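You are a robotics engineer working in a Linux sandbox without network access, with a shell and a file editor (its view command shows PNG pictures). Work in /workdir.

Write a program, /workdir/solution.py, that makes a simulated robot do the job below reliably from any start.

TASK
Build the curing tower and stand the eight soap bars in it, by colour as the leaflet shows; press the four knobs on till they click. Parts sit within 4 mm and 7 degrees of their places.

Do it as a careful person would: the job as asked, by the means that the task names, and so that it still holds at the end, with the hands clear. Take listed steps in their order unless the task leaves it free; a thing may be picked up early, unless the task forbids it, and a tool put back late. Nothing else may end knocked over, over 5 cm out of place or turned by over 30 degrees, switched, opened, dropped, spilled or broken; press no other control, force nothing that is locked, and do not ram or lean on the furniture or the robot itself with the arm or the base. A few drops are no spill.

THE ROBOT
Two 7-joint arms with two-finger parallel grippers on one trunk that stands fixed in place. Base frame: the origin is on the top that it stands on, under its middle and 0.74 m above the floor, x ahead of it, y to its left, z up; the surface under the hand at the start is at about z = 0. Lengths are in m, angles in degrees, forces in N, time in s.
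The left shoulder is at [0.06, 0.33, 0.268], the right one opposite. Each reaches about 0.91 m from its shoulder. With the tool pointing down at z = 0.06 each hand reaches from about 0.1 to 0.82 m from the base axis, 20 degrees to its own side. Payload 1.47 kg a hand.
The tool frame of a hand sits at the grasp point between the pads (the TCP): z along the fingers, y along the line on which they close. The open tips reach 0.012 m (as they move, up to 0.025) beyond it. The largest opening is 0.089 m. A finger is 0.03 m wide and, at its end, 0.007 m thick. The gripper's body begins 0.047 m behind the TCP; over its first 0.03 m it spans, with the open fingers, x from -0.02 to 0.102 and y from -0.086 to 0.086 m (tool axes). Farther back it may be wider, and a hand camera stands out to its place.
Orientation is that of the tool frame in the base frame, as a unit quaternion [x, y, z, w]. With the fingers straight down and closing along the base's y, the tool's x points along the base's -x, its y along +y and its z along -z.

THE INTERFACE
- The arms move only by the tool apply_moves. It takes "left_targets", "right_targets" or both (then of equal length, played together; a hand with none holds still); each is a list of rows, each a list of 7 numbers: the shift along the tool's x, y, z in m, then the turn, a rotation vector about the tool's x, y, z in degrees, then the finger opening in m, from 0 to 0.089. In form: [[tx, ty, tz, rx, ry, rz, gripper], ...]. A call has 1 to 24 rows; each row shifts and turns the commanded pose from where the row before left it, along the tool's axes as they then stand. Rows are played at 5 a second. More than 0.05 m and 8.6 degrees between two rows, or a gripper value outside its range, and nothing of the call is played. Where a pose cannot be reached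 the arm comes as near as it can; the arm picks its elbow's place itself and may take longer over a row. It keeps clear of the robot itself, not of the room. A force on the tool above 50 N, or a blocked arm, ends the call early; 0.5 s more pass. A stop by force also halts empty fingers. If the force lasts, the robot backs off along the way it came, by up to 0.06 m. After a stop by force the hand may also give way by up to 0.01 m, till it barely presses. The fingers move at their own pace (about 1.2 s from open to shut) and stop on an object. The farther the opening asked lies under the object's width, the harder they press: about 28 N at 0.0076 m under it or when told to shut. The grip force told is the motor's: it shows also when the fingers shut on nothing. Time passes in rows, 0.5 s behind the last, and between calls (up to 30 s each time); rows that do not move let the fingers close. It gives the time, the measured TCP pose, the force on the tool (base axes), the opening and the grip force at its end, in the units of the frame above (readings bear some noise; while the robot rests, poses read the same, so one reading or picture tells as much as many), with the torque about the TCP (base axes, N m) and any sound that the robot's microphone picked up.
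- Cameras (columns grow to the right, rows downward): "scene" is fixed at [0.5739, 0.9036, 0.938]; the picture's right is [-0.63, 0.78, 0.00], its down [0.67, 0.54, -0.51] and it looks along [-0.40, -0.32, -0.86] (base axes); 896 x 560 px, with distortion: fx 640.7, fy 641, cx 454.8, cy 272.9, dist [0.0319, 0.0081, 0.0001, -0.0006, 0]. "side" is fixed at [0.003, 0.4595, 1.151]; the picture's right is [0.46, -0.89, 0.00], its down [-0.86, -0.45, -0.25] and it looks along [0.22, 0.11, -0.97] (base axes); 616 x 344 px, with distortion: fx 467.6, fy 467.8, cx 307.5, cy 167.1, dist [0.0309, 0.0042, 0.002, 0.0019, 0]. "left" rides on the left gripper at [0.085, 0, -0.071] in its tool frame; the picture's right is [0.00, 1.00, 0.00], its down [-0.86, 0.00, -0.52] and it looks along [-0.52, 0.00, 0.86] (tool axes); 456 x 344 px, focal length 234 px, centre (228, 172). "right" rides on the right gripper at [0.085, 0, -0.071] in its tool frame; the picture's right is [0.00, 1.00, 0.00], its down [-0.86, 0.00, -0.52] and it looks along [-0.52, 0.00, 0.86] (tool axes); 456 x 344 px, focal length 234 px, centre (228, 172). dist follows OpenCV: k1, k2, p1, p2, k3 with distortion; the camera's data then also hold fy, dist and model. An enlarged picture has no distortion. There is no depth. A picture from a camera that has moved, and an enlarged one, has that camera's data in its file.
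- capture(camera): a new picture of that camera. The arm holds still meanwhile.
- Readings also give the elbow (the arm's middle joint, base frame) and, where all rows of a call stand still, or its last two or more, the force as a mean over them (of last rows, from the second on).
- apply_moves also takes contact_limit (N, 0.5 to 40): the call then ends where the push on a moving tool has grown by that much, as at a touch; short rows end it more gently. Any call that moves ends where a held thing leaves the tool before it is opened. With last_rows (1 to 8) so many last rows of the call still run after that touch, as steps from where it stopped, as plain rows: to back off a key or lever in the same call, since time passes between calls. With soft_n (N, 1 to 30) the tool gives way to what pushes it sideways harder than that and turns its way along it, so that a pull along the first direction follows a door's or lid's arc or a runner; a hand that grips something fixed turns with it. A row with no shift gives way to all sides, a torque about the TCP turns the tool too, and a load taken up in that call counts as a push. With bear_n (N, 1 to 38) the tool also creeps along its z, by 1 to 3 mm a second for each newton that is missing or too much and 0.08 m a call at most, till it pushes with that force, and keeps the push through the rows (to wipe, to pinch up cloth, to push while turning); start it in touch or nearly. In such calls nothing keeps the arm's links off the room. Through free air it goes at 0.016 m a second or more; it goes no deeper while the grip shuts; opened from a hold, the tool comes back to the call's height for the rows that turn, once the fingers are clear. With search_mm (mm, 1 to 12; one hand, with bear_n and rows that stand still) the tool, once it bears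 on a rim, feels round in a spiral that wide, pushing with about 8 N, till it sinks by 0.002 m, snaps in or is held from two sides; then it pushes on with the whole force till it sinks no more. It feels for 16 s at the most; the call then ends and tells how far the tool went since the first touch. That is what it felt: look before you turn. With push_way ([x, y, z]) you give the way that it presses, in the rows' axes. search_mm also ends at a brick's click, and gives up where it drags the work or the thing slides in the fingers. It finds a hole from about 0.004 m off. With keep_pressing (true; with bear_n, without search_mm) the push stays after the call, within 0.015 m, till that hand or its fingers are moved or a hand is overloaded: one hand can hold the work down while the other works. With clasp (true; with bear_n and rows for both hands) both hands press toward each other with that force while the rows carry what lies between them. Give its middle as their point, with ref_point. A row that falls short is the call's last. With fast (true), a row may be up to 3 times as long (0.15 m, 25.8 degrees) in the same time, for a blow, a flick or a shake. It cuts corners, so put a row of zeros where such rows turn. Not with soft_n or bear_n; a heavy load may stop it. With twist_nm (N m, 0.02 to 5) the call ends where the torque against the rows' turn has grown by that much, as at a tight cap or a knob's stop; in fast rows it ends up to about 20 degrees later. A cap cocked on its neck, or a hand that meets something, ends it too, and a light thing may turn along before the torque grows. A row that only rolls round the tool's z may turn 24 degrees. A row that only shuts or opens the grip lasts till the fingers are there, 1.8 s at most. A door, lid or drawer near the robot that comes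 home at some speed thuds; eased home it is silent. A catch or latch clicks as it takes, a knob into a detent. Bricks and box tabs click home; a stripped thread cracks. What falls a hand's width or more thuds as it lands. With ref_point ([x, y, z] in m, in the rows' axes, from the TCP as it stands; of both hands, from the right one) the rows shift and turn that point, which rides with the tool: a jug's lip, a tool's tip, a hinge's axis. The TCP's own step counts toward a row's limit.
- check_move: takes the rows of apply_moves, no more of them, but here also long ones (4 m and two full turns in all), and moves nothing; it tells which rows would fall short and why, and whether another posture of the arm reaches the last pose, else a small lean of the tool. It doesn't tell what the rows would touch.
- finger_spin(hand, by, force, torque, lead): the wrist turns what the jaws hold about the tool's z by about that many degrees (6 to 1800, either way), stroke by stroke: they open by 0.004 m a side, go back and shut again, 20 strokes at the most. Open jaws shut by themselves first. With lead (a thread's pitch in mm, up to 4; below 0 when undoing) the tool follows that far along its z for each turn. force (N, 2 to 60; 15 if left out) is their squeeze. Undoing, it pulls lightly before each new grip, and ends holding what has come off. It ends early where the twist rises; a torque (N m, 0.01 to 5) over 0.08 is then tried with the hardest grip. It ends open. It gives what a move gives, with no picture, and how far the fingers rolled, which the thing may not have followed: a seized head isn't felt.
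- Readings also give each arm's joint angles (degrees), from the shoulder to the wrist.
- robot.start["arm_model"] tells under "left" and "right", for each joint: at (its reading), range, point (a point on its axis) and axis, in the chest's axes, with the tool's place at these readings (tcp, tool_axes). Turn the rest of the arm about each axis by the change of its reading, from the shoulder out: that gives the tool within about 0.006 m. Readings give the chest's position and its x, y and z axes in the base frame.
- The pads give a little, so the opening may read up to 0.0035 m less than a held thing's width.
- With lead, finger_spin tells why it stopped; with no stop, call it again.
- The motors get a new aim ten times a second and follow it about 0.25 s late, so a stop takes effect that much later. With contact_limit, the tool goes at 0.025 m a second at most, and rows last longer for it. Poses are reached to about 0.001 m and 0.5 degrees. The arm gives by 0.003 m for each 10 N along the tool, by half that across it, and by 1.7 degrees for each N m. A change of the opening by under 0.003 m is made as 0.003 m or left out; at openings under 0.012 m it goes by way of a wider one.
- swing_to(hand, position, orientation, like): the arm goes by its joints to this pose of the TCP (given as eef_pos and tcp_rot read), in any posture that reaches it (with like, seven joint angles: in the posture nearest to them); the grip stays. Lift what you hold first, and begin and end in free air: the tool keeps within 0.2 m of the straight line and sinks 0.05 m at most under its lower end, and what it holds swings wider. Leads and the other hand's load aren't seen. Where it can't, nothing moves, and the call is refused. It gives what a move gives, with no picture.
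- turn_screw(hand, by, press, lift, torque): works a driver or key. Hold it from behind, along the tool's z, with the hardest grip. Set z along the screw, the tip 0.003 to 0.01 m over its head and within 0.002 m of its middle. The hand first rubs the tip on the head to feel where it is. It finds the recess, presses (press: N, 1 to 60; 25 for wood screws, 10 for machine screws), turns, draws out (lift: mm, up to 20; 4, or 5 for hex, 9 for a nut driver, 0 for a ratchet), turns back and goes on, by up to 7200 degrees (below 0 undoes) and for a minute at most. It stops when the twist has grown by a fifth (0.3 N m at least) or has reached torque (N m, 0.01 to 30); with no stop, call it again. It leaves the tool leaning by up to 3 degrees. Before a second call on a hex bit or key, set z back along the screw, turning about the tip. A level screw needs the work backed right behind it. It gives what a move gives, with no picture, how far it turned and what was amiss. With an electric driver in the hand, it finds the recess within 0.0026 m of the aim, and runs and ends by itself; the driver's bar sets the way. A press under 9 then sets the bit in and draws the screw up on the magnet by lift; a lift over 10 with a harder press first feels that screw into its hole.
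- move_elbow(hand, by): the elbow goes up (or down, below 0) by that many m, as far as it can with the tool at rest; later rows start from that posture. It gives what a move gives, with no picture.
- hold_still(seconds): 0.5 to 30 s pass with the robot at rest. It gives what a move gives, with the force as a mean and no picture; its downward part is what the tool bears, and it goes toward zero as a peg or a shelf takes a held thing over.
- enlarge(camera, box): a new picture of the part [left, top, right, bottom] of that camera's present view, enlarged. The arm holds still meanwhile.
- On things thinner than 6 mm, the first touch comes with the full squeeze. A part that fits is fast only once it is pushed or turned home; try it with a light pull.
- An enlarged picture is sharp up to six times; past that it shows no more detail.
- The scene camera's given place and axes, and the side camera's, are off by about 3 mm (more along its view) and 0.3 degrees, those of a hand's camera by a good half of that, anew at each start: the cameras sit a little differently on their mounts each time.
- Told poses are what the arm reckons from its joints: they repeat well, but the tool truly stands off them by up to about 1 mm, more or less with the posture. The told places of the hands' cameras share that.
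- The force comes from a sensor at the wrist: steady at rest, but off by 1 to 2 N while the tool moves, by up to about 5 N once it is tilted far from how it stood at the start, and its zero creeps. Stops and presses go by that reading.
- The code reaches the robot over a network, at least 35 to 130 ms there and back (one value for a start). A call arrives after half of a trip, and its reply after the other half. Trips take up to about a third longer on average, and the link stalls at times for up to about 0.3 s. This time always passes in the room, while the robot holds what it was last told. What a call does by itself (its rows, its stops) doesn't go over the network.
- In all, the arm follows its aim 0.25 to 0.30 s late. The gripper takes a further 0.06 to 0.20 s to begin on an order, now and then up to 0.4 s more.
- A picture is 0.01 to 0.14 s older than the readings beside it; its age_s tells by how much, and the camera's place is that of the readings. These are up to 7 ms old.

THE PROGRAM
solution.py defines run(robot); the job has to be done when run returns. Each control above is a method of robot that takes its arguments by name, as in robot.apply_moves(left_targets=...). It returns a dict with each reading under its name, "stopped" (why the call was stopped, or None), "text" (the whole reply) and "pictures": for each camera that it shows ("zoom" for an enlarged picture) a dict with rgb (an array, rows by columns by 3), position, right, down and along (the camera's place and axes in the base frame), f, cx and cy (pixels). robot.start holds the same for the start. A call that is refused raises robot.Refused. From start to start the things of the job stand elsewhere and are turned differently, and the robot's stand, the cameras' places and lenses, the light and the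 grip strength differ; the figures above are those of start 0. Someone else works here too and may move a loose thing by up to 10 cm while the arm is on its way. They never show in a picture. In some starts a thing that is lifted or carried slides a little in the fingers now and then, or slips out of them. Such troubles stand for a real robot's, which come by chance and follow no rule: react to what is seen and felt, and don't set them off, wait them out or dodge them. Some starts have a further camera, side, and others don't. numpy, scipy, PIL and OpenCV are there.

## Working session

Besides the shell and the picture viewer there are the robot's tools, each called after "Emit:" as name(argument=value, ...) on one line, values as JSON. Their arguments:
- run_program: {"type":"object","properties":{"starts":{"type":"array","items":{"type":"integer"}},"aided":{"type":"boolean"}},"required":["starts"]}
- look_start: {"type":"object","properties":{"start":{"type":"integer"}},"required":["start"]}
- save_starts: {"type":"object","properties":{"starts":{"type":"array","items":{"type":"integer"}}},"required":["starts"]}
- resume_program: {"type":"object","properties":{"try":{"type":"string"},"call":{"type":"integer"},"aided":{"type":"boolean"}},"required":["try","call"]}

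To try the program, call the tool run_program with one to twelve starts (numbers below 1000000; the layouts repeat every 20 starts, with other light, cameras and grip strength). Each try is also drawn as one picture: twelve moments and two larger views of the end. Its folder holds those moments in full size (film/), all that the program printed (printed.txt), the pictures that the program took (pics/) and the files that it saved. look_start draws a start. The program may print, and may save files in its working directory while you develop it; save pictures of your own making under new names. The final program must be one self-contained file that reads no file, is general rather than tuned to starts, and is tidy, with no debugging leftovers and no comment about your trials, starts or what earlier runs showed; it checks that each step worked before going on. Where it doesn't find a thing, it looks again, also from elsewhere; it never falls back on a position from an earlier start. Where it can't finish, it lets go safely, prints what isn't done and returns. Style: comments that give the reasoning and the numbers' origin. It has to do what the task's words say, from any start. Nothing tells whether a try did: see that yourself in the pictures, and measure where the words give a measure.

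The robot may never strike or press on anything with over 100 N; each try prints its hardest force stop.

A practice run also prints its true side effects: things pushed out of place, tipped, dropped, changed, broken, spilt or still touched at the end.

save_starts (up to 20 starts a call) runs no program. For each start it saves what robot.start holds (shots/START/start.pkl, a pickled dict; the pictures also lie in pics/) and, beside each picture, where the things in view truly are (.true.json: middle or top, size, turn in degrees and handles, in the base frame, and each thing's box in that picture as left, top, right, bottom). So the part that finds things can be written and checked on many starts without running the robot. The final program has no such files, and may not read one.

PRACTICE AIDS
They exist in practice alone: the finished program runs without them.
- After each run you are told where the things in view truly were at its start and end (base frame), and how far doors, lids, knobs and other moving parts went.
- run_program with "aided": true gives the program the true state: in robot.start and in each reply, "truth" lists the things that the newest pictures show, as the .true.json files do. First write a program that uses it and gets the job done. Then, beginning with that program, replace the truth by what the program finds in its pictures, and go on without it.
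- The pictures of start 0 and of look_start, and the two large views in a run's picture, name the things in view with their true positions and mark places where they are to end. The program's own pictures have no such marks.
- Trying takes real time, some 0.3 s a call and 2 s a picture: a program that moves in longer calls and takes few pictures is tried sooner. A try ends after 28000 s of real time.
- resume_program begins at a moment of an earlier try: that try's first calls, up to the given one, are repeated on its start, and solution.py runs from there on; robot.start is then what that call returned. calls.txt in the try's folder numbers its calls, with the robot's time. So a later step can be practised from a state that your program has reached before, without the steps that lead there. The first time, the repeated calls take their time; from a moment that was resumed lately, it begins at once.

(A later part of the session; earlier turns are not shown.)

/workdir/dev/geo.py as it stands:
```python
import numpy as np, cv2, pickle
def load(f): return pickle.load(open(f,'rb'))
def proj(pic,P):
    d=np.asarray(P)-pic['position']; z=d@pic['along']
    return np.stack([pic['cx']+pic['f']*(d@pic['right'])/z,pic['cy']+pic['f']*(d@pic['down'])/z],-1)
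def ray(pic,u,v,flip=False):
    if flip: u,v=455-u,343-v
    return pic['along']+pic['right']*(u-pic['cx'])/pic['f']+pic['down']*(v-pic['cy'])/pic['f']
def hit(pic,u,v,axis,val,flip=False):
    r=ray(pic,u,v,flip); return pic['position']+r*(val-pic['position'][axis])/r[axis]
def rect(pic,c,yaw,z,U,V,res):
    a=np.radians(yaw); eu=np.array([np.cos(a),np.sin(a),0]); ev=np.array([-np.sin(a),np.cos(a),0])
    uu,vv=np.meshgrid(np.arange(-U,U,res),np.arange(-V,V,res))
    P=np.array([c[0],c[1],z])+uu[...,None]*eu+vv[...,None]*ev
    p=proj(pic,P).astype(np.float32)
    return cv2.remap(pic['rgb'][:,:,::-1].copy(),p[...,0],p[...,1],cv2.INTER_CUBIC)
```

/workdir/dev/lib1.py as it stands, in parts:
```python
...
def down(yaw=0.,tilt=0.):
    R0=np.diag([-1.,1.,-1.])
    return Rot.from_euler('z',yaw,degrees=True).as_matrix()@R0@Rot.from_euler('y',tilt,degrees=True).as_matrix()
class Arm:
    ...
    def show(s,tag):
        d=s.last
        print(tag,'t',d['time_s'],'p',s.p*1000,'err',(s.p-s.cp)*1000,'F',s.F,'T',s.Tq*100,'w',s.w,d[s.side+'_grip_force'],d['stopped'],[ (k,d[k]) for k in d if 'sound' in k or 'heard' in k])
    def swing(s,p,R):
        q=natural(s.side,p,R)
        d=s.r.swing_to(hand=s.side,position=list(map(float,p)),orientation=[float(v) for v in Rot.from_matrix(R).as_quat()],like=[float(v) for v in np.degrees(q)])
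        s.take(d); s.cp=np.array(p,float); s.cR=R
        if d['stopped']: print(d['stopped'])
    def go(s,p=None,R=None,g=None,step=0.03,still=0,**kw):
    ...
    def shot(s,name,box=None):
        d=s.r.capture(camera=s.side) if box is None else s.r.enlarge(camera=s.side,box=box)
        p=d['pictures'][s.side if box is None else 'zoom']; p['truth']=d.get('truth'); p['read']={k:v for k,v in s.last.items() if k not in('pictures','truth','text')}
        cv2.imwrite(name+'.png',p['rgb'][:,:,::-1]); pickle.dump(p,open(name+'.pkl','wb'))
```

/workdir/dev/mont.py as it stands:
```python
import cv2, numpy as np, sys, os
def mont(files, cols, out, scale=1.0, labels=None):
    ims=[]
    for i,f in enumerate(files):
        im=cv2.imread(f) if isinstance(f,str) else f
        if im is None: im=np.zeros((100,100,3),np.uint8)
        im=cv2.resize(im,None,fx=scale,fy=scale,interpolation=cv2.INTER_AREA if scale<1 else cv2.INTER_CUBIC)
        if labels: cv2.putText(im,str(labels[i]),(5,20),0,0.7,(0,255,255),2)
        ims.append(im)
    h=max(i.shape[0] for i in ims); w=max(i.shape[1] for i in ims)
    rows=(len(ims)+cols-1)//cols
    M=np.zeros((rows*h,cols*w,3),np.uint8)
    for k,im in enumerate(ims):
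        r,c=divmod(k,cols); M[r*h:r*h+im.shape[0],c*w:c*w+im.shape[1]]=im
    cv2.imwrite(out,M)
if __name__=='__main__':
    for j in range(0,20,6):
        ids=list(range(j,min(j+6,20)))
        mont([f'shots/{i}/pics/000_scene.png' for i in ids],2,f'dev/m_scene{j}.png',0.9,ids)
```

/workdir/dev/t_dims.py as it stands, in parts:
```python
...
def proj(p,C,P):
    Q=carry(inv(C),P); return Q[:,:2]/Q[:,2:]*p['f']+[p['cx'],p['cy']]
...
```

Emit:
resume_program(try="runs/010_start0", call=63, aided=true)

```text
start 0: the program ran to its end; ended at 193 s after 64 calls; force stops 0; side effects: tw shelf is still touched; picture: runs/011_start0/film.png
truly, at the start (base frame, m): tower base middle [0.215, 0.5, 0.017], turned -90.0 degrees; slatted shelf middle [0.359, 0.511, 0.019], turned -97.0 degrees; tower post middle [0.24, 0.306, 0.066], turned -90.0 degrees; tower post middle [0.24, 0.254, 0.066], turned -90.0 degrees; tower post middle [0.24, 0.202, 0.066], turned -90.0 degrees; tower post middle [0.24, 0.15, 0.066], turned -90.0 degrees; purple soap bar middle [0.098, 0.617, 0.024], turned -63.0 degrees; green soap bar middle [0.368, 0.701, 0.024], turned -133.0 degrees; green soap bar middle [0.071, 0.744, 0.024], turned 135.0 degrees; purple soap bar middle [0.39, 0.781, 0.024], turned 155.0 degrees; yellow soap bar middle [0.179, 0.754, 0.024], turned -112.0 degrees; pink soap bar middle [0.268, 0.84, 0.024], turned -87.0 degrees; pink soap bar middle [0.159, 0.687, 0.024], turned -115.0 degrees; yellow soap bar middle [0.251, 0.658, 0.024], turned -89.0 degrees; post knob middle [0.09, 0.446, 0.012], turned 23.0 degrees; post knob middle [0.34, 0.319, 0.012], turned -11.0 degrees
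truly, at the end (base frame, m): tower base middle [0.215, 0.5, 0.017], turned -90.0 degrees; slatted shelf middle [0.215, 0.501, 0.123], turned -90.0 degrees; tower post middle [0.247, 0.609, 0.072], turned 0.0 degrees; tower post middle [0.185, 0.608, 0.072], turned 90.0 degrees; tower post middle [0.246, 0.392, 0.072], turned 1.0 degrees; tower post middle [0.184, 0.392, 0.072], turned 31.0 degrees; purple soap bar middle [0.098, 0.617, 0.024], turned -63.0 degrees; green soap bar middle [0.368, 0.701, 0.024], turned -133.0 degrees; green soap bar middle [0.071, 0.744, 0.024], turned 135.0 degrees; purple soap bar middle [0.215, 0.567, 0.041], turned 90.0 degrees; yellow soap bar middle [0.179, 0.754, 0.024], turned -112.0 degrees; pink soap bar middle [0.268, 0.84, 0.024], turned -87.0 degrees; pink soap bar middle [0.159, 0.687, 0.024], turned -115.0 degrees; yellow soap bar middle [0.251, 0.658, 0.024], turned -89.0 degrees; post knob middle [0.09, 0.446, 0.012], turned 23.0 degrees; post knob middle [0.34, 0.319, 0.012], turned -11.0 degrees
 105.6] err [0. 0. 0.] F [ 0.2 -0.1  0.7] T [ 2.  2. -1.] w 0.02 25.8 stopped in row 3 (left hand): it sank and bears again, or is held from two sides; the commanded pose is now the measured one []
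['the left tool went since the first touch: [0.0007, -0.0009, -0.0204]', 'stopped in row 3 (left hand): it sank and bears again, or is held from two sides; the commanded pose is now the measured one']
above t 146.2 p [184.6 391.7 132.2] err [ 0.6 -0.3  0.2] F [ 0.1 -0.2 -0.4] T [2. 0. 0.] w 0.02 25.0 None []
in t 149.1 p [184.3 392.7 105.8] err [0. 0. 0.] F [ 0.3 -0.2  0.8] T [ 3.  0. -1.] w 0.02 26.0 stopped in row 11 (left hand): the force on the tool changed by as much as was asked; the commanded pose now lies on the row's line, as far along as the tool got []
["stopped in row 11 (left hand): the force on the tool changed by as much as was asked; the commanded pose now lies on the row's line, as far along as the tool got"]
grip t 160.5 p [358.8 510.8  44.8] err [-0.2 -0.2 -0.2] F [-0.3 -0.2 -0.2] T [16. -5.  4.] w 0.0101 27.8 None []
up t 162.3 p [358.5 510.5 220.5] err [-0.5 -0.5  0.5] F [ 0.5 -0.2 -2. ] T [ 4.  7. -1.] w 0.0101 27.7 None []
  z 179.0 p [214.8 500.  179. ] F [ 0.31  0.01 -1.88] T [1. 5. 0.] []
  z 177.0 p [214.9 500.  176.7] F [ 0.29 -0.17 -1.87] T [4. 4. 0.] []
  z 175.0 p [215.  500.1 175.3] F [ 0.29 -0.05 -1.86] T [0. 2. 0.] []
  z 173.0 p [215.  500.3 172.8] F [ 0.28 -0.09 -1.62] T [2. 3. 0.] []
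  z 171.0 p [214.9 500.3 171.5] F [ 0.39 -0.04 -1.81] T [2. 6. 1.] []
  z 169.0 p [215.  500.3 168.7] F [ 0.21 -0.17 -1.85] T [3. 5. 0.] []
  z 167.0 p [215.  500.3 167.3] F [ 0.38 -0.03 -1.74] T [2. 5. 1.] []
  z 165.0 p [215.  500.2 165.2] F [ 0.31 -0.04 -1.76] T [ 1.  2. -1.] []
  z 163.0 p [215.  500.1 163. ] F [ 0.35 -0.16 -1.71] T [2. 4. 0.] []
  z 161.0 p [214.6 500.1 160.8] F [ 0.42 -0.07 -1.76] T [2. 6. 0.] []
  z 159.0 p [214.8 500.2 159.3] F [ 0.37 -0.1  -1.8 ] T [0. 5. 0.] []
  z 157.0 p [214.9 500.2 156.6] F [ 0.21 -0.28 -1.81] T [4. 3. 0.] []
  z 155.0 p [214.9 500.2 155.3] F [ 0.29 -0.2  -1.8 ] T [2. 4. 0.] []
  z 153.0 p [214.8 500.  153.3] F [ 0.29 -0.17 -1.86] T [4. 4. 1.] []
  z 151.0 p [215. 500. 151.] F [ 0.38 -0.11 -1.84] T [1. 5. 1.] []
  z 149.0 p [214.9 500.  149.1] F [ 0.42 -0.16 -1.39] T [0. 6. 1.] []
  z 147.0 p [214.9 500.1 148.9] F [ 0.24 -0.43  1.86] T [-4.  8.  0.] []
  z 145.0 p [215.3 500.7 149. ] F [-0.44 -1.27  6.72] T [-9. 14.  2.] []
  z 143.0 p [215.4 500.9 148.9] F [-0.63 -1.88 10.44] T [-11.  19.   1.] []
```

```bash
cd /workdir; head -9 runs/011_start0/printed.txt | cut -c1-200; python3 -c "
import sys; sys.path.insert(0,'dev')
from mont import mont
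mont([f'runs/011_start0/{n}.png' for n in ('preshelf','heldshelf','highshelf','aboveshelf','onshelf')],3,'dev/v.png',1.3)"; tail -3 runs/011_start0/calls.txt
```

```text
above t 103.7 p [185.6 608.1 131.6] err [ 0.1  0.1 -0.4] F [ 0.1  0.  -0.9] T [ 2.  2. -1.] w 0.02 24.9 None []
in t 105.2 p [184.9 608.3 125.8] err [0. 0. 0.] F [-0.5  0.7  0.2] T [ 5.  7. -1.] w 0.02 25.1 stopped in row 5 (left hand): the force on the tool changed by as much as was asked; the commanded pose n
["stopped in row 5 (left hand): the force on the tool changed by as much as was asked; the commanded pose now lies on the row's line, as far along as the tool got"]
search t 109.0 p [184.3 609.6 105.9] err [0. 0. 0.] F [0.  0.2 0.7] T [2. 2. 1.] w 0.02 25.7 stopped in row 3 (left hand): it sank and bears again, or is held from two sides; the commanded pose is now
['the left tool went since the first touch: [-0.0005, 0.0009, -0.0198]', 'stopped in row 3 (left hand): it sank and bears again, or is held from two sides; the commanded pose is now the measured one']
above t 124.1 p [245.3 394.1 131.3] err [-0.7 -0.4 -0.7] F [ 0.   0.  -0.7] T [1. 1. 1.] w 0.02 25.7 None []
in t 125.6 p [246.4 393.8 126.5] err [0. 0. 0.] F [ 0.  -1.   0.1] T [-8.  0.  0.] w 0.02 25.4 stopped in row 5 (left hand): the force on the tool changed by as much as was asked; the commanded pose n
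["stopped in row 5 (left hand): the force on the tool changed by as much as was asked; the commanded pose now lies on the row's line, as far along as the tool got"]
search t 130.9 p [247.9 393.  105.6] err [0. 0. 0.] F [ 0.2 -0.1  0.7] T [ 2.  2. -1.] w 0.02 25.8 stopped in row 3 (left hand): it sank and bears again, or is held from two sides; the commanded pose 
125 191.7 s apply_moves
126 193.2 s apply_moves
127 193.3 s capture
```

View /workdir/dev/v.png

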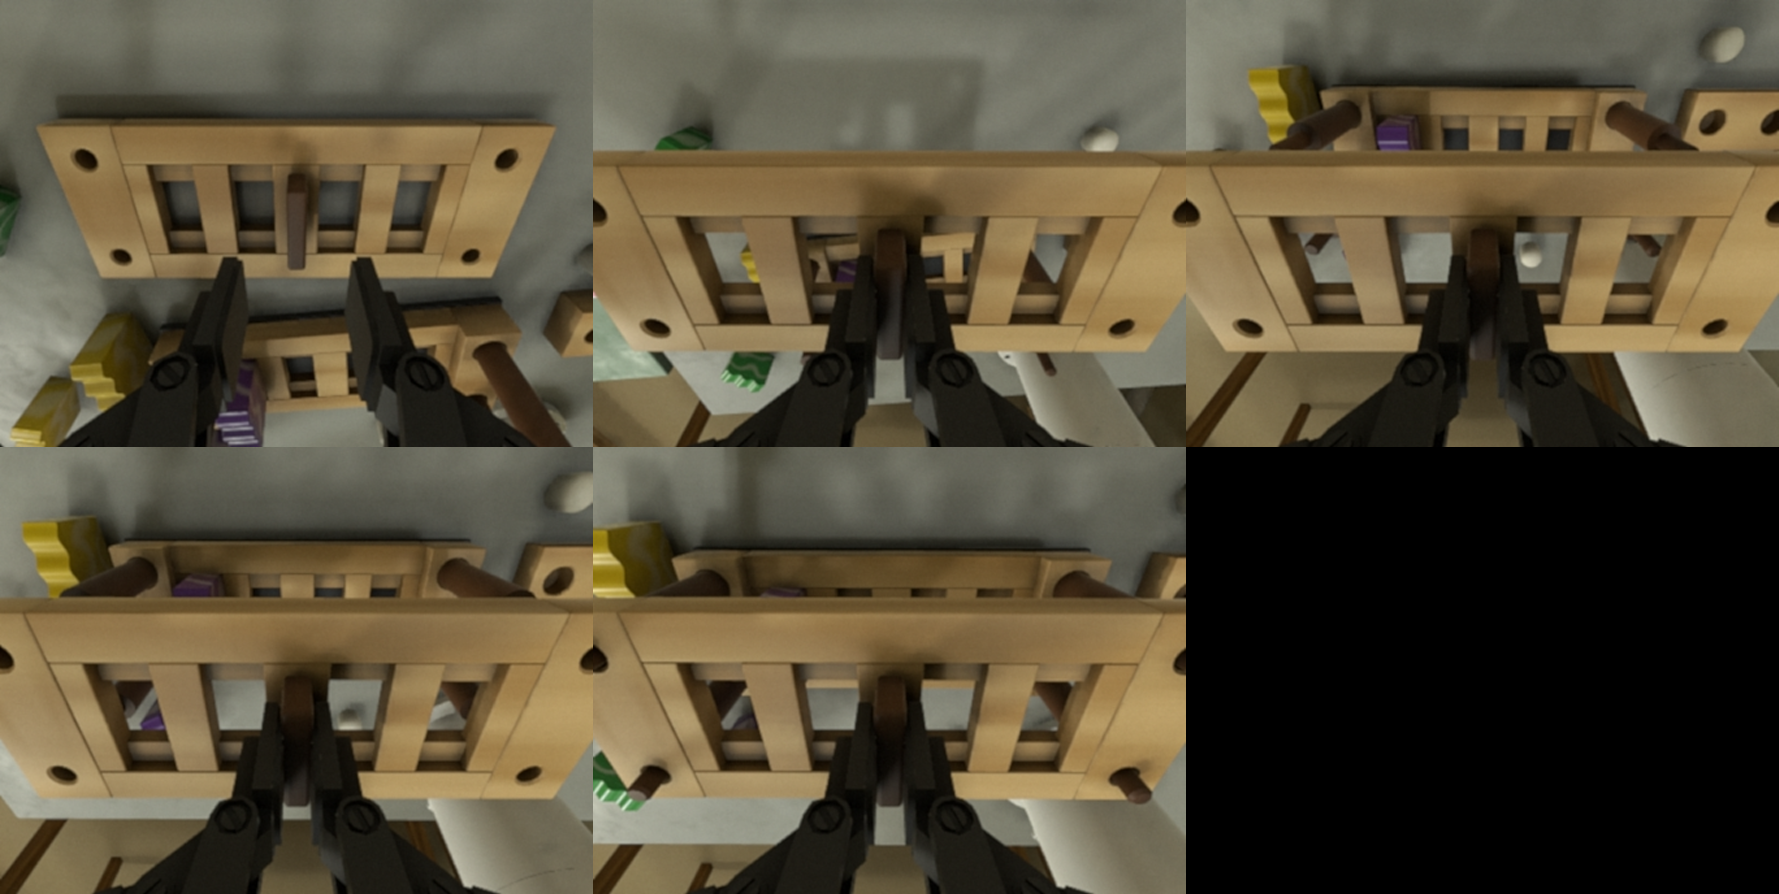

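```bash
cd /workdir
cat > dev/e1.py <<'E'
def extra(d): return [l for l in d['text'].split('\n') if not l.startswith(('left_','right_','chest','time_s','left joints'))]
def profile(L,x,y,z0,z1,dz,fmax):
    for z in np.arange(z0,z1,-dz):
        d=L.go([x,y,z/1000],still=3)
        print(f'  z {z:.1f} p',L.p*1000,'F',np.array(d['left_mean force']),'T',L.Tq*100,L.w,extra(d))
        if extra(d): print(d.keys())
        if L.F[2]>fmax: break
def run(robot):
    robot.start=robot.hold_still(seconds=0.5)
    L=Arm(robot,'left'); L.g=0; L.cp=np.array([.215,.5,.143]); L.cR=down(180)
    L.go([.215,.5,.149]); L.go(g=0.03); L.go([.215,.5,.26]); L.shot('tower')
    L.swing([0.34,0.319,0.25],down(180)); L.go([0.34,0.319,0.07],g=0.04); L.shot('preknob'); L.go([0.34,0.319,0.028]); L.go(g=0.0); L.show('grip'); L.go([0.34,0.319,0.22]); L.shot('heldknob')
    L.swing([0.246,0.392,0.22],down(180)); L.go([0.246,0.392,0.166]); L.shot('aboveknob')
    profile(L,0.246,0.392,162,135,1,28)
    L.go(L.p+[0,0,0.003],still=3); L.show('pull')
    L.go(L.cp-[0,0,0.003]); L.go(g=0.04); L.go(L.cp+[0,0,0.06]); L.shot('afterknob')
    L.swing([0.179,0.754,0.25],down(-112-90)); L.go([0.179,0.754,0.052]); L.go(g=0.0); L.go([0.179,0.754,0.25])
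    L.swing([0.215,0.566,0.25],down(180)); L.go([0.215,0.566,0.18]); L.shot('abovesoap')
    profile(L,0.215,0.5665,173,150,1.5,8)
    L.go(L.p); L.go(g=0.028); L.go(L.cp+[0,0,0.08]); L.shot('aftersoap')
E
cat dev/kin.py dev/lib1.py dev/e1.py > solution.py
```

```text
(no output)
```

Emit:
resume_program(try="runs/011_start0", call=127, aided=true)

```text
start 0: the program ran to its end; ended at 284 s after 68 calls; force stops 0; side effects: none; picture: runs/012_start0/film.png
truly, at the start (base frame, m): tower base middle [0.215, 0.5, 0.017], turned -90.0 degrees; slatted shelf middle [0.359, 0.511, 0.019], turned -97.0 degrees; tower post middle [0.24, 0.306, 0.066], turned -90.0 degrees; tower post middle [0.24, 0.254, 0.066], turned -90.0 degrees; tower post middle [0.24, 0.202, 0.066], turned -90.0 degrees; tower post middle [0.24, 0.15, 0.066], turned -90.0 degrees; purple soap bar middle [0.098, 0.617, 0.024], turned -63.0 degrees; green soap bar middle [0.368, 0.701, 0.024], turned -133.0 degrees; green soap bar middle [0.071, 0.744, 0.024], turned 135.0 degrees; purple soap bar middle [0.39, 0.781, 0.024], turned 155.0 degrees; yellow soap bar middle [0.179, 0.754, 0.024], turned -112.0 degrees; pink soap bar middle [0.268, 0.84, 0.024], turned -87.0 degrees; pink soap bar middle [0.159, 0.687, 0.024], turned -115.0 degrees; yellow soap bar middle [0.251, 0.658, 0.024], turned -89.0 degrees; post knob middle [0.09, 0.446, 0.012], turned 23.0 degrees; post knob middle [0.34, 0.319, 0.012], turned -11.0 degrees
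truly, at the end (base frame, m): tower base middle [0.215, 0.5, 0.017], turned -90.0 degrees; slatted shelf middle [0.215, 0.501, 0.123], turned -90.0 degrees; tower post middle [0.247, 0.608, 0.072], turned 0.0 degrees; tower post middle [0.185, 0.608, 0.072], turned 90.0 degrees; tower post middle [0.246, 0.392, 0.072], turned -2.0 degrees; tower post middle [0.184, 0.392, 0.072], turned 31.0 degrees; purple soap bar middle [0.098, 0.617, 0.024], turned -63.0 degrees; green soap bar middle [0.368, 0.701, 0.024], turned -133.0 degrees; green soap bar middle [0.071, 0.744, 0.024], turned 135.0 degrees; purple soap bar middle [0.215, 0.567, 0.041], turned 90.0 degrees; yellow soap bar middle [0.215, 0.567, 0.137], turned -90.0 degrees; pink soap bar middle [0.268, 0.84, 0.024], turned -87.0 degrees; pink soap bar middle [0.159, 0.687, 0.024], turned -115.0 degrees; yellow soap bar middle [0.251, 0.658, 0.024], turned -89.0 degrees; post knob middle [0.09, 0.446, 0.012], turned 23.0 degrees; post knob middle [0.246, 0.392, 0.132], turned -14.0 degrees
 0.0223 []
  z 149.0 p [246.2 392.3 149.3] F [ 0.24 -0.09  0.76] T [2. 0. 0.] 0.0223 []
  z 148.0 p [246.4 392.3 149.3] F [ 0.2  -0.13  2.31] T [1. 5. 0.] 0.0223 []
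  z 147.0 p [246.2 391.9 149.2] F [0.23 0.   3.78] T [1. 4. 0.] 0.0223 []
  z 146.0 p [247.  392.  148.9] F [-0.04 -0.15  5.85] T [0. 6. 0.] 0.0223 []
  z 145.0 p [247.1 392.5 149.2] F [ 0.05 -0.28  7.57] T [-2.  5.  1.] 0.0223 []
  z 144.0 p [247.6 392.6 148.9] F [-0.44 -0.13  9.38] T [0. 7. 1.] 0.0223 []
  z 143.0 p [247.4 392.7 148.9] F [-0.26 -0.4  10.96] T [-3.  5.  1.] 0.0223 []
  z 142.0 p [248.4 392.7 148.9] F [-0.56 -0.34 12.83] T [2. 8. 0.] 0.0223 []
  z 141.0 p [248.6 392.8 147.7] F [-0.47 -1.36 12.67] T [-5.  9.  1.] 0.0223 ['heard: snap']
dict_keys(['stopped', 'text', 'time_s', 'left_eef_pos', 'left_tcp_rot', 'left_wrist_force', 'left_mean force', 'left_wrist_torque', 'left_grip_width', 'left_grip_force', 'left_joint angles', 'left_elbow', 'right_eef_pos', 'right_tcp_rot', 'right_wrist_force', 'right_mean force', 'right_wrist_torque', 'right_grip_width', 'right_grip_force', 'right_joint angles', 'right_elbow', "left joints allow a turn about the tool's z of", 'chest position', 'chest axes', 'heard', 'truth', 'pictures'])
  z 140.0 p [248.5 392.4 146.9] F [-0.01 -1.14 13.48] T [2. 4. 5.] 0.0223 []
  z 139.0 p [248.8 392.5 146.4] F [-0.04 -1.27 12.38] T [-4.  9.  2.] 0.0223 []
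  z 138.0 p [248.6 392.6 146.3] F [-0.55 -0.55 14.35] T [-2.  8.  2.] 0.0223 []
  z 137.0 p [249.4 392.9 145.5] F [-0.36 -1.52 15.73] T [-9.  9.  2.] 0.0223 []
  z 136.0 p [249.4 392.9 145.5] F [-0.42 -1.12 15.84] T [-8.  9.  2.] 0.0223 []
pull t 250.4 p [249.2 393.2 147.8] err [-0.2  0.3 -0.7] F [-0.2 -0.6 -1.9] T [-7.  1.  2.] w 0.0223 27.9 None []
  z 173.0 p [215.  566.3 173.3] F [ 0.38  0.06 -0.93] T [-1.  3.  1.] 0.022 []
  z 171.5 p [215.1 566.8 171.8] F [ 0.34  0.08 -0.79] T [0. 5. 1.] 0.022 []
  z 170.0 p [215.  566.6 170.3] F [ 0.34  0.02 -0.89] T [2. 4. 2.] 0.022 []
  z 168.5 p [215.3 566.9 169. ] F [ 0.37  0.09 -0.8 ] T [0. 6. 2.] 0.022 []
  z 167.0 p [215.  566.6 167.4] F [ 0.32 -0.04 -0.93] T [3. 5. 1.] 0.022 []
  z 165.5 p [215.2 566.4 165.8] F [ 0.24  0.04 -0.84] T [-1.  2.  1.] 0.022 []
  z 164.0 p [215.3 566.9 164.6] F [ 0.37  0.08 -0.29] T [0. 4. 1.] 0.022 []
  z 162.5 p [215.7 567.3 164.5] F [-0.18 -0.81  3.74] T [0. 4. 1.] 0.022 []
  z 161.0 p [215.5 567.4 164.5] F [ 0.03 -1.01  5.6 ] T [-6.  4.  1.] 0.022 []
  z 159.5 p [215.5 568.1 164.7] F [-0.41 -2.04  9.19] T [-10.  11.   1.] 0.022 []
```

```bash
cd /workdir; head -15 runs/012_start0/printed.txt | cut -c1-200; python3 -c "
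import sys; sys.path.insert(0,'dev')
from mont import mont
mont([f'runs/012_start0/{n}.png' for n in ('tower','preknob','heldknob','aboveknob','afterknob','aftersoap')],3,'dev/v.png',1.3)"; tail -3 runs/012_start0/calls.txt
```

```text
grip t 204.6 p [339.8 318.6  27.4] err [-0.2 -0.4 -0.6] F [ 0.3 -0.1 -0.5] T [1. 4. 0.] w 0.0223 27.8 None []
  z 162.0 p [246.1 392.3 162.3] F [ 0.31  0.03 -0.34] T [-2.  1. -1.] 0.0223 []
  z 161.0 p [246.  392.  161.2] F [ 0.24 -0.17 -0.33] T [3. 3. 0.] 0.0223 []
  z 160.0 p [246.  392.2 160.2] F [ 0.22 -0.1  -0.26] T [3. 3. 0.] 0.0223 []
  z 159.0 p [246.3 392.3 159.4] F [ 0.38 -0.17 -0.26] T [3. 5. 0.] 0.0223 []
  z 158.0 p [246.3 392.1 158.3] F [ 0.35 -0.08 -0.26] T [4. 4. 0.] 0.0223 []
  z 157.0 p [246.2 391.9 157.2] F [ 0.4  -0.14 -0.29] T [3. 6. 0.] 0.0223 []
  z 156.0 p [246.3 392.  156.3] F [ 0.32 -0.14 -0.31] T [3. 3. 0.] 0.0223 []
  z 155.0 p [246.2 392.4 155.3] F [ 0.4   0.05 -0.24] T [0. 6. 1.] 0.0223 []
  z 154.0 p [246.2 392.2 154.1] F [ 0.25 -0.04 -0.4 ] T [0. 2. 0.] 0.0223 []
  z 153.0 p [246.3 392.2 153. ] F [ 0.31 -0.11 -0.32] T [1. 4. 0.] 0.0223 []
  z 152.0 p [246.2 392.  151.9] F [ 0.28 -0.13 -0.38] T [1. 2. 0.] 0.0223 []
  z 151.0 p [246.2 392.1 151. ] F [ 0.35 -0.12 -0.27] T [3. 4. 1.] 0.0223 []
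  z 150.0 p [246.2 392.  149.9] F [ 0.32 -0.14 -0.26] T [2. 3. 1.] 0.0223 []
  z 149.0 p [246.2 392.3 149.3] F [ 0.24 -0.09  0.76] T [2. 0. 0.] 0.0223 []
193 282.9 s apply_moves
194 284.2 s apply_moves
195 284.3 s capture
```

View /workdir/dev/v.png

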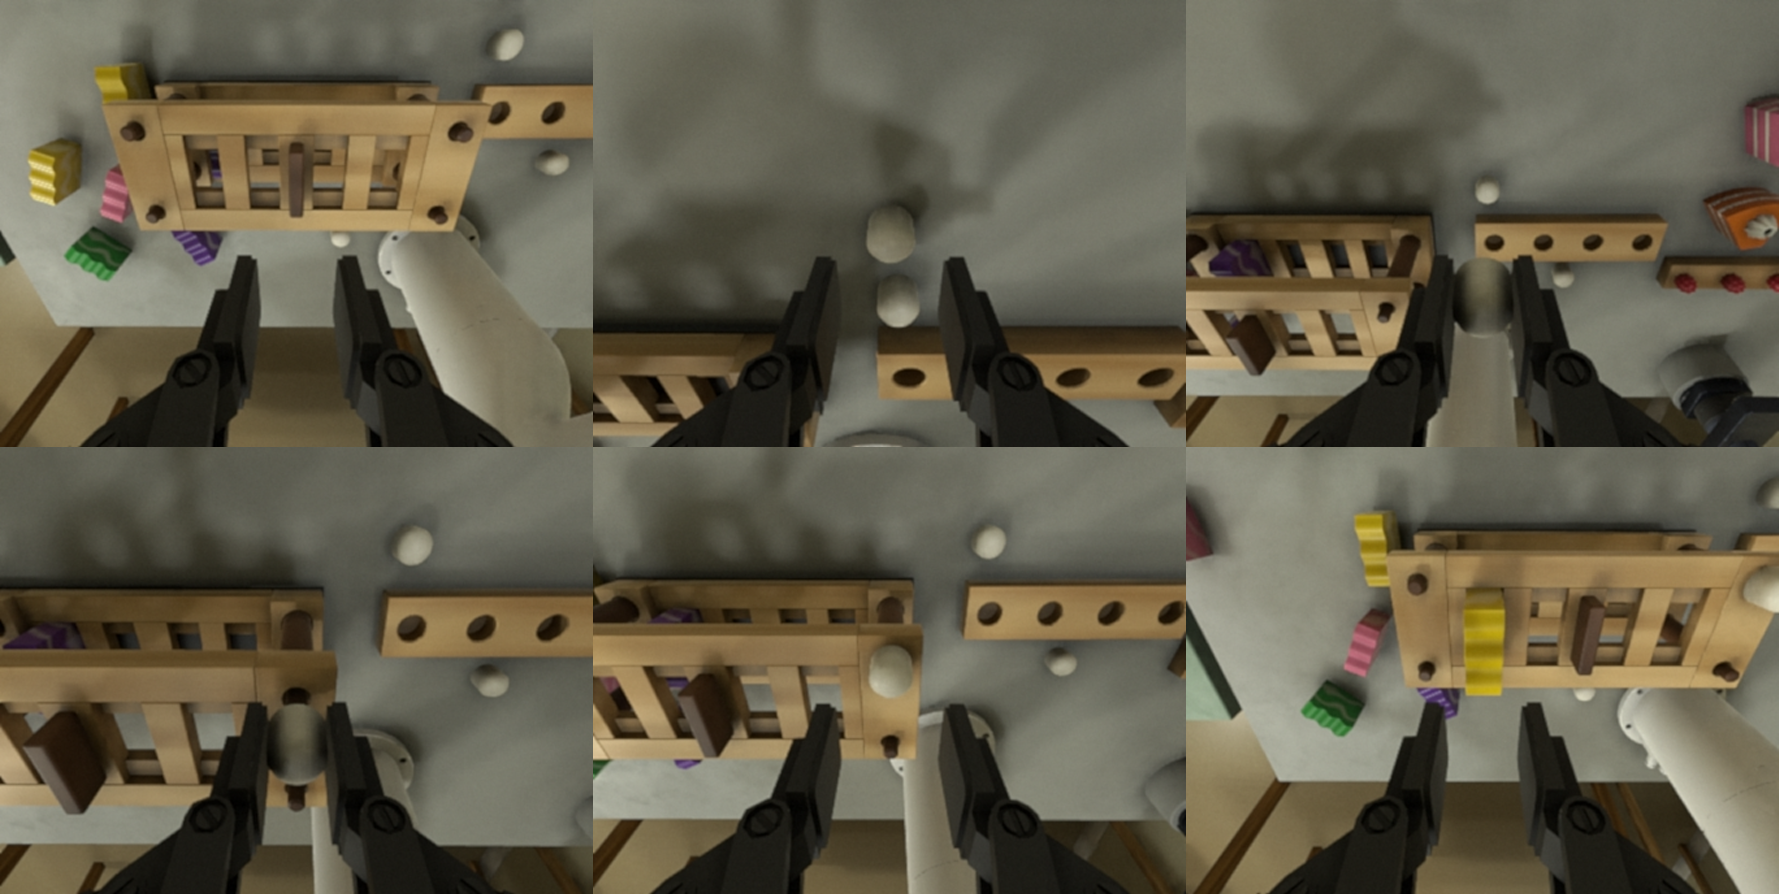

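```bash
cd /workdir
python3 - <<'E'
import sys; sys.path.insert(0,'dev')
from geo import *; from mont import mont
import glob
def rd(n): return glob.glob(f'runs/00[78]_start{n}')[0]
ims=[]
for n in (20,25):
    for v in ('tipL0','tipL1'):
        p=load(f'{rd(n)}/{v}.pkl'); im=p['rgb'][:,:,::-1].astype(float); ims.append((255*(im/255)**0.5).astype(np.uint8)); print(p['f'],p['cx'],p['cy'])
mont(ims,2,'dev/v.png',1.6)
E
ls runs/004_start0 runs/002_start0 | tr '\n' ' '
```

```text
1167.0 739.0 -89.7
1167.0 -283.0 -89.7
1167.0 739.0 -89.7
1167.0 -283.0 -89.7
runs/002_start0: a0.pkl a0.png a1.pkl a1.png b0.pkl b0.png b1.pkl b1.png b2.pkl b2.png b3.pkl b3.png c0.pkl c0.png c1.pkl c1.png c2.pkl c2.png c3.pkl c3.png calls.txt film film.png pics printed.txt solution.py  runs/004_start0: armA.pkl armA.png baseA.pkl baseA.png baseA0.pkl baseA0.png baseA1.pkl baseA1.png baseA2.pkl baseA2.png baseB.pkl baseB.png baseC.pkl baseC.png calls.txt film film.png grip-90_0.pkl grip-90_0.png grip-90_25.pkl grip-90_25.png grip-90_60.pkl grip-90_60.png grip-90_89.pkl grip-90_89.png grip0_25.pkl grip0_25.png grip0_89.pkl grip0_89.png gripz-90_0.pkl gripz-90_0.png gripz-90_25.pkl gripz-90_25.png gripz-90_60.pkl gripz-90_60.png gripz-90_89.pkl gripz-90_89.png gripz0_25.pkl gripz0_25.png gripz0_89.pkl gripz0_89.png knobA.pkl knobA.png own-90_0.pkl own-90_0.png own-90_25.pkl own-90_25.png own-90_60.pkl own-90_60.png own-90_89.pkl own-90_89.png own0_25.pkl own0_25.png own0_89.pkl own0_89.png pics postA.pkl postA.png postB.pkl postB.png postC.pkl postC.png printed.txt shelfA.pkl shelfA.png shelfA0.pkl shelfA0.png shelfA1.pkl shelfA1.png shelfA2.pkl shelfA2.png shelfB.pkl shelfB.png shelfC.pkl shelfC.png shelfD.pkl shelfD.png soapA.pkl soapA.png solution.py 
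```

View /workdir/dev/v.png

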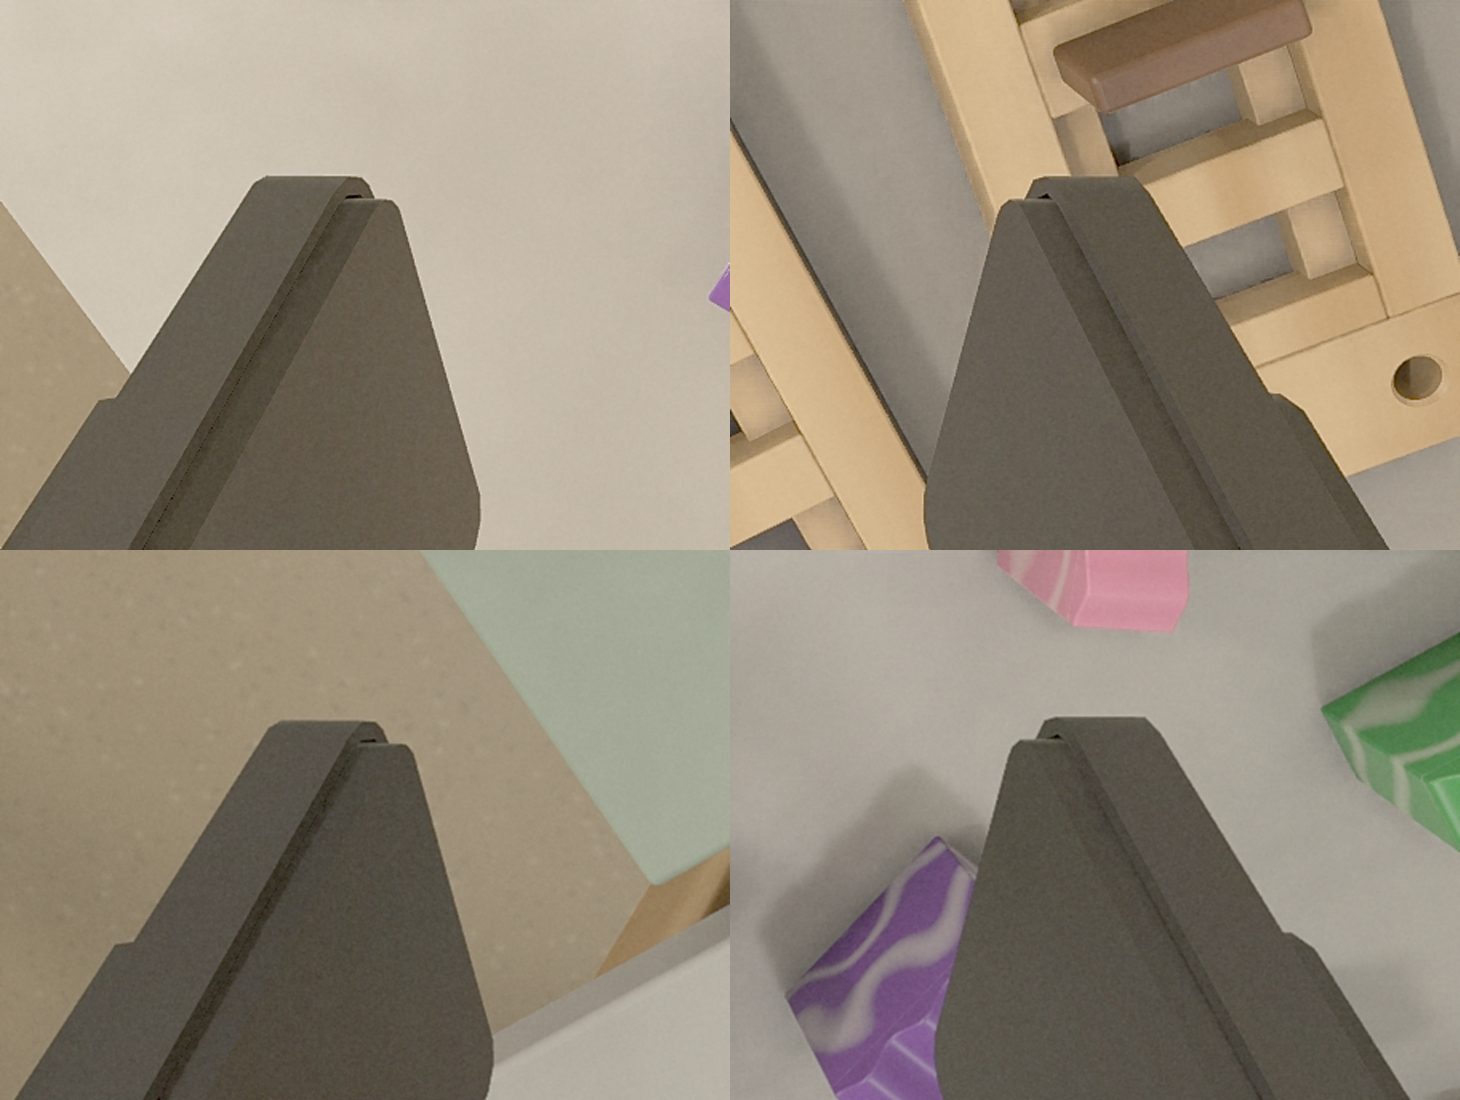

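```bash
cd /workdir; cat > dev/data.py <<'E'
import glob, pickle, numpy as np
def load(f): return pickle.load(open(f,'rb'))
def rd(n): return glob.glob(f'runs/00[78]_start{n}')[0]
NAMES=['L0','L1','L2','L3','R0','R1']
def truth(n):
    out=[]
    for t in [load(f'{rd(n)}/{v}.pkl')['truth'] or [] for v in NAMES]+[load(f'{rd(n)}/start.pkl')['truth']]:
        for o in t:
            if not any(o['name']==p['name'] and np.allclose(o['centre'],p['centre'],atol=.003) for p in out): out.append(o)
    return out
E
cat > dev/t_col.py <<'E'
import sys; sys.path.insert(0,'dev')
from data import *; from geo import proj; import cv2
np.set_printoptions(precision=2,suppress=True,linewidth=200)
import collections
S=collections.defaultdict(list)
for n in range(20,40):
    T=truth(n); print(n,collections.Counter(o['name'].split()[-1] for o in T)['knob'],end='; ')
    for v in NAMES:
        p=load(f'{rd(n)}/{v}.pkl'); im=np.log(cv2.GaussianBlur(p['rgb'].astype(np.float32),(0,0),.7)+4)
        G=np.stack(np.meshgrid(np.arange(0,.45,.01),np.arange(-.1,.85,.01),0),-1).reshape(-1,3); u=proj(p,G).astype(int); ok=(u>=0).all(1)&(u<[456,210]).all(1)
        w=np.median(im[u[ok,1],u[ok,0]],0); S['white'].append([w.mean(),w[0]-w[1],w[2]-w[1]])
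        for o in T:
            c=np.array(o['centre'],float); c[2]=o['foot_top_z'][1]-.003; a=np.radians(o['yaw']); e=np.array([np.cos(a),np.sin(a),0]); f=np.array([-e[1],e[0],0])
            P={'bar':[c+f*k*.004 for k in range(-5,6)],'knob':[c-[0,0,.004]],'post':[c-[0,0,k*.01] for k in range(3,8)],'base':[c+e*.108,c-e*.108,c+f*.039-[0,0,.007],c-f*.039-[0,0,.007]],'shelf':[c+e*.108-[0,0,.02],c-e*.108-[0,0,.02]]}[o['name'].split()[-1]]
            for q in proj(p,np.array(P)).astype(int):
                if 5<q[0]<450 and 5<q[1]<205:
                    x=im[q[1],q[0]]-w; S[o['name']].append([x.mean(),x[0]-x[1],x[2]-x[1]])
print()
for k,v in S.items():
    v=np.array(v); print(k,len(v)); print('   L',np.percentile(v[:,0],[1,10,50,90,99]),' r-g',np.percentile(v[:,1],[1,10,50,90,99]),' b-g',np.percentile(v[:,2],[1,10,50,90,99]))
    if k!='white':
        a=v[:,1]-v[:,2]; b=-(v[:,1]+v[:,2])/np.sqrt(3); h=np.degrees(np.arctan2(b,a)); h=(h-np.median(h)+180)%360-180+np.median(h); print('   hue',np.percentile(h,[1,10,50,90,99]),'sat',np.percentile(np.hypot(a,b),[1,10,50,90,99]))
print(np.array(S['white'])[:12])
E
python3 dev/t_col.py
```

```text
20 2; 21 2; 22 2; 23 2; 24 2; 25 2; 26 2; 27 2; 28 2; 29 2; 30 2; 31 2; 32 2; 33 3; 34 2; 35 2; 36 2; 37 2; 38 2; 39 2; 
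white 120
   L [4.46 4.55 4.73 4.91 5.02]  r-g [-0.05 -0.01  0.04  0.12  0.15]  b-g [-0.27 -0.25 -0.18 -0.12 -0.08]
tower base 138
   L [-0.13 -0.02  0.15  0.3   0.4 ]  r-g [0.11 0.13 0.16 0.19 0.21]  b-g [-0.37 -0.33 -0.27 -0.21 -0.15]
   hue [ 1.03  4.33  8.43 10.45 11.32] sat [0.27 0.35 0.44 0.52 0.57]
slatted shelf 132
   L [-0.32 -0.11  0.11  0.27  0.35]  r-g [0.1  0.13 0.18 0.24 0.26]  b-g [-0.41 -0.35 -0.26 -0.18 -0.13]
   hue [-2.66  1.43  6.27 10.02 12.23] sat [0.25 0.33 0.45 0.57 0.66]
green soap bar 856
   L [-0.98 -0.78 -0.46 -0.18  0.17]  r-g [-1.02 -0.93 -0.74 -0.5   0.03]  b-g [-0.84 -0.76 -0.56 -0.36  0.01]
   hue [  2.33  97.78 102.71 107.43 193.06] sat [0.03 0.51 0.77 0.99 1.08]
purple soap bar 778
   L [-0.75 -0.56 -0.29 -0.01  0.34]  r-g [0.01 0.16 0.39 0.55 0.63]  b-g [-0.06  0.47  0.82  1.02  1.12]
   hue [-140.28 -126.29 -120.35 -115.34   14.14] sat [0.03 0.47 0.82 1.02 1.12]
yellow soap bar 751
   L [-0.73 -0.51 -0.16  0.14  0.38]  r-g [0.03 0.1  0.15 0.18 0.21]  b-g [-2.44 -1.93 -1.23 -0.75 -0.07]
   hue [12.05 22.14 24.64 26.38 27.19] sat [0.11 0.94 1.5  2.33 2.91]
pink soap bar 841
   L [-0.15 -0.02  0.15  0.31  0.48]  r-g [0.34 0.46 0.57 0.64 0.68]  b-g [0.21 0.26 0.31 0.35 0.38]
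   hue [-75.03 -68.09 -63.22 -58.85 -55.97] sat [0.34 0.47 0.58 0.64 0.68]
post knob 96
   L [-0.08  0.23  0.43  0.53  0.59]  r-g [-0.04 -0.03 -0.    0.02  0.05]  b-g [-0.09 -0.02  0.03  0.08  0.1 ]
   hue [-222.5  -181.25 -153.49    7.26   24.22] sat [0.01 0.01 0.05 0.11 0.14]
tower post 1079
   L [-1.61 -1.34 -1.06 -0.57 -0.28]  r-g [0.11 0.16 0.26 0.33 0.41]  b-g [-0.43 -0.32 -0.2  -0.01  0.04]
   hue [-45.26 -27.55  -4.65   1.21   4.67] sat [0.12 0.19 0.47 0.65 0.83]
[[ 4.62  0.13 -0.24]
 [ 4.6   0.12 -0.24]
 [ 4.56  0.14 -0.18]
 [ 4.56  0.12 -0.25]
 [ 4.67  0.04 -0.12]
 [ 4.77  0.07 -0.14]
 [ 5.03  0.02 -0.16]
 [ 4.94  0.03 -0.19]
 [ 4.91  0.07 -0.24]
 [ 4.88  0.02 -0.23]
 [ 4.93  0.07 -0.21]
 [ 4.86  0.09 -0.24]]
```

```bash
cd /workdir
cat > dev/t_cls.py <<'E'
import sys; sys.path.insert(0,'dev')
from data import *; from geo import proj; import cv2; from mont import mont
def ramp(x,a,b): return np.clip((x-a)/(b-a),0,1)
def white(p):
    im=np.log(cv2.GaussianBlur(p['rgb'].astype(np.float32),(0,0),.7)+4)
    G=np.stack(np.meshgrid(np.arange(0,.45,.01),np.arange(-.1,.85,.01),0),-1).reshape(-1,3); u=proj(p,G).astype(int); ok=(u>=0).all(1)&(u<[456,210]).all(1)
    return np.median(im[u[ok,1],u[ok,0]],0)
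def maps(p,w):
    x=np.log(cv2.GaussianBlur(p['rgb'].astype(np.float32),(0,0),.7)+4)-w
    L=x.mean(2); a=x[...,0]-x[...,2]; b=(2*x[...,1]-x[...,0]-x[...,2])/np.sqrt(3); h=np.degrees(np.arctan2(b,a)); s=np.hypot(a,b)
    H=lambda c,t: ramp(abs((h-c+180)%360-180),t*1.4,t*.8)
    return dict(wood=H(5,12)*ramp(s,.15,.28)*ramp(L,-.9,-.4),yellow=H(27,10)*ramp(s,.4,.8),green=H(103,25)*ramp(s,.15,.4),purple=H(-122,25)*ramp(s,.15,.4),pink=H(-60,20)*ramp(s,.15,.35),post=H(-14,20)*ramp(s,.08,.2)*ramp(L,-.2,-.6)),L,s
C=dict(wood=(80,160,220),yellow=(0,255,255),green=(0,200,0),purple=(255,0,150),pink=(180,130,255),post=(0,0,200))
ims=[]
w0=white(load(rd(20)+'/L1.pkl'))
for f,w in [(rd(n)+f'/{v}.pkl',None) for n,v in((22,'L1'),(25,'L1'),(31,'L2'),(38,'R1'))]+[('runs/010_start0/abovepost.pkl',0),('runs/012_start0/aboveknob.pkl',0)]:
    p=load(f); w=white(p) if w is None else white(load('runs/012_start0/heldknob.pkl'))
    M,L,s=maps(p,w); o=sum(M[k][...,None]*np.array(C[k]) for k in C)
    ims+=[np.clip(o,0,255).astype(np.uint8),cv2.cvtColor(np.clip(128+200*(L-2*np.maximum(s-.15,0)),0,255).astype(np.uint8),cv2.COLOR_GRAY2BGR)]
mont(ims,4,'dev/v.png')
E
python3 dev/t_cls.py
```

```text
(no output)
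```

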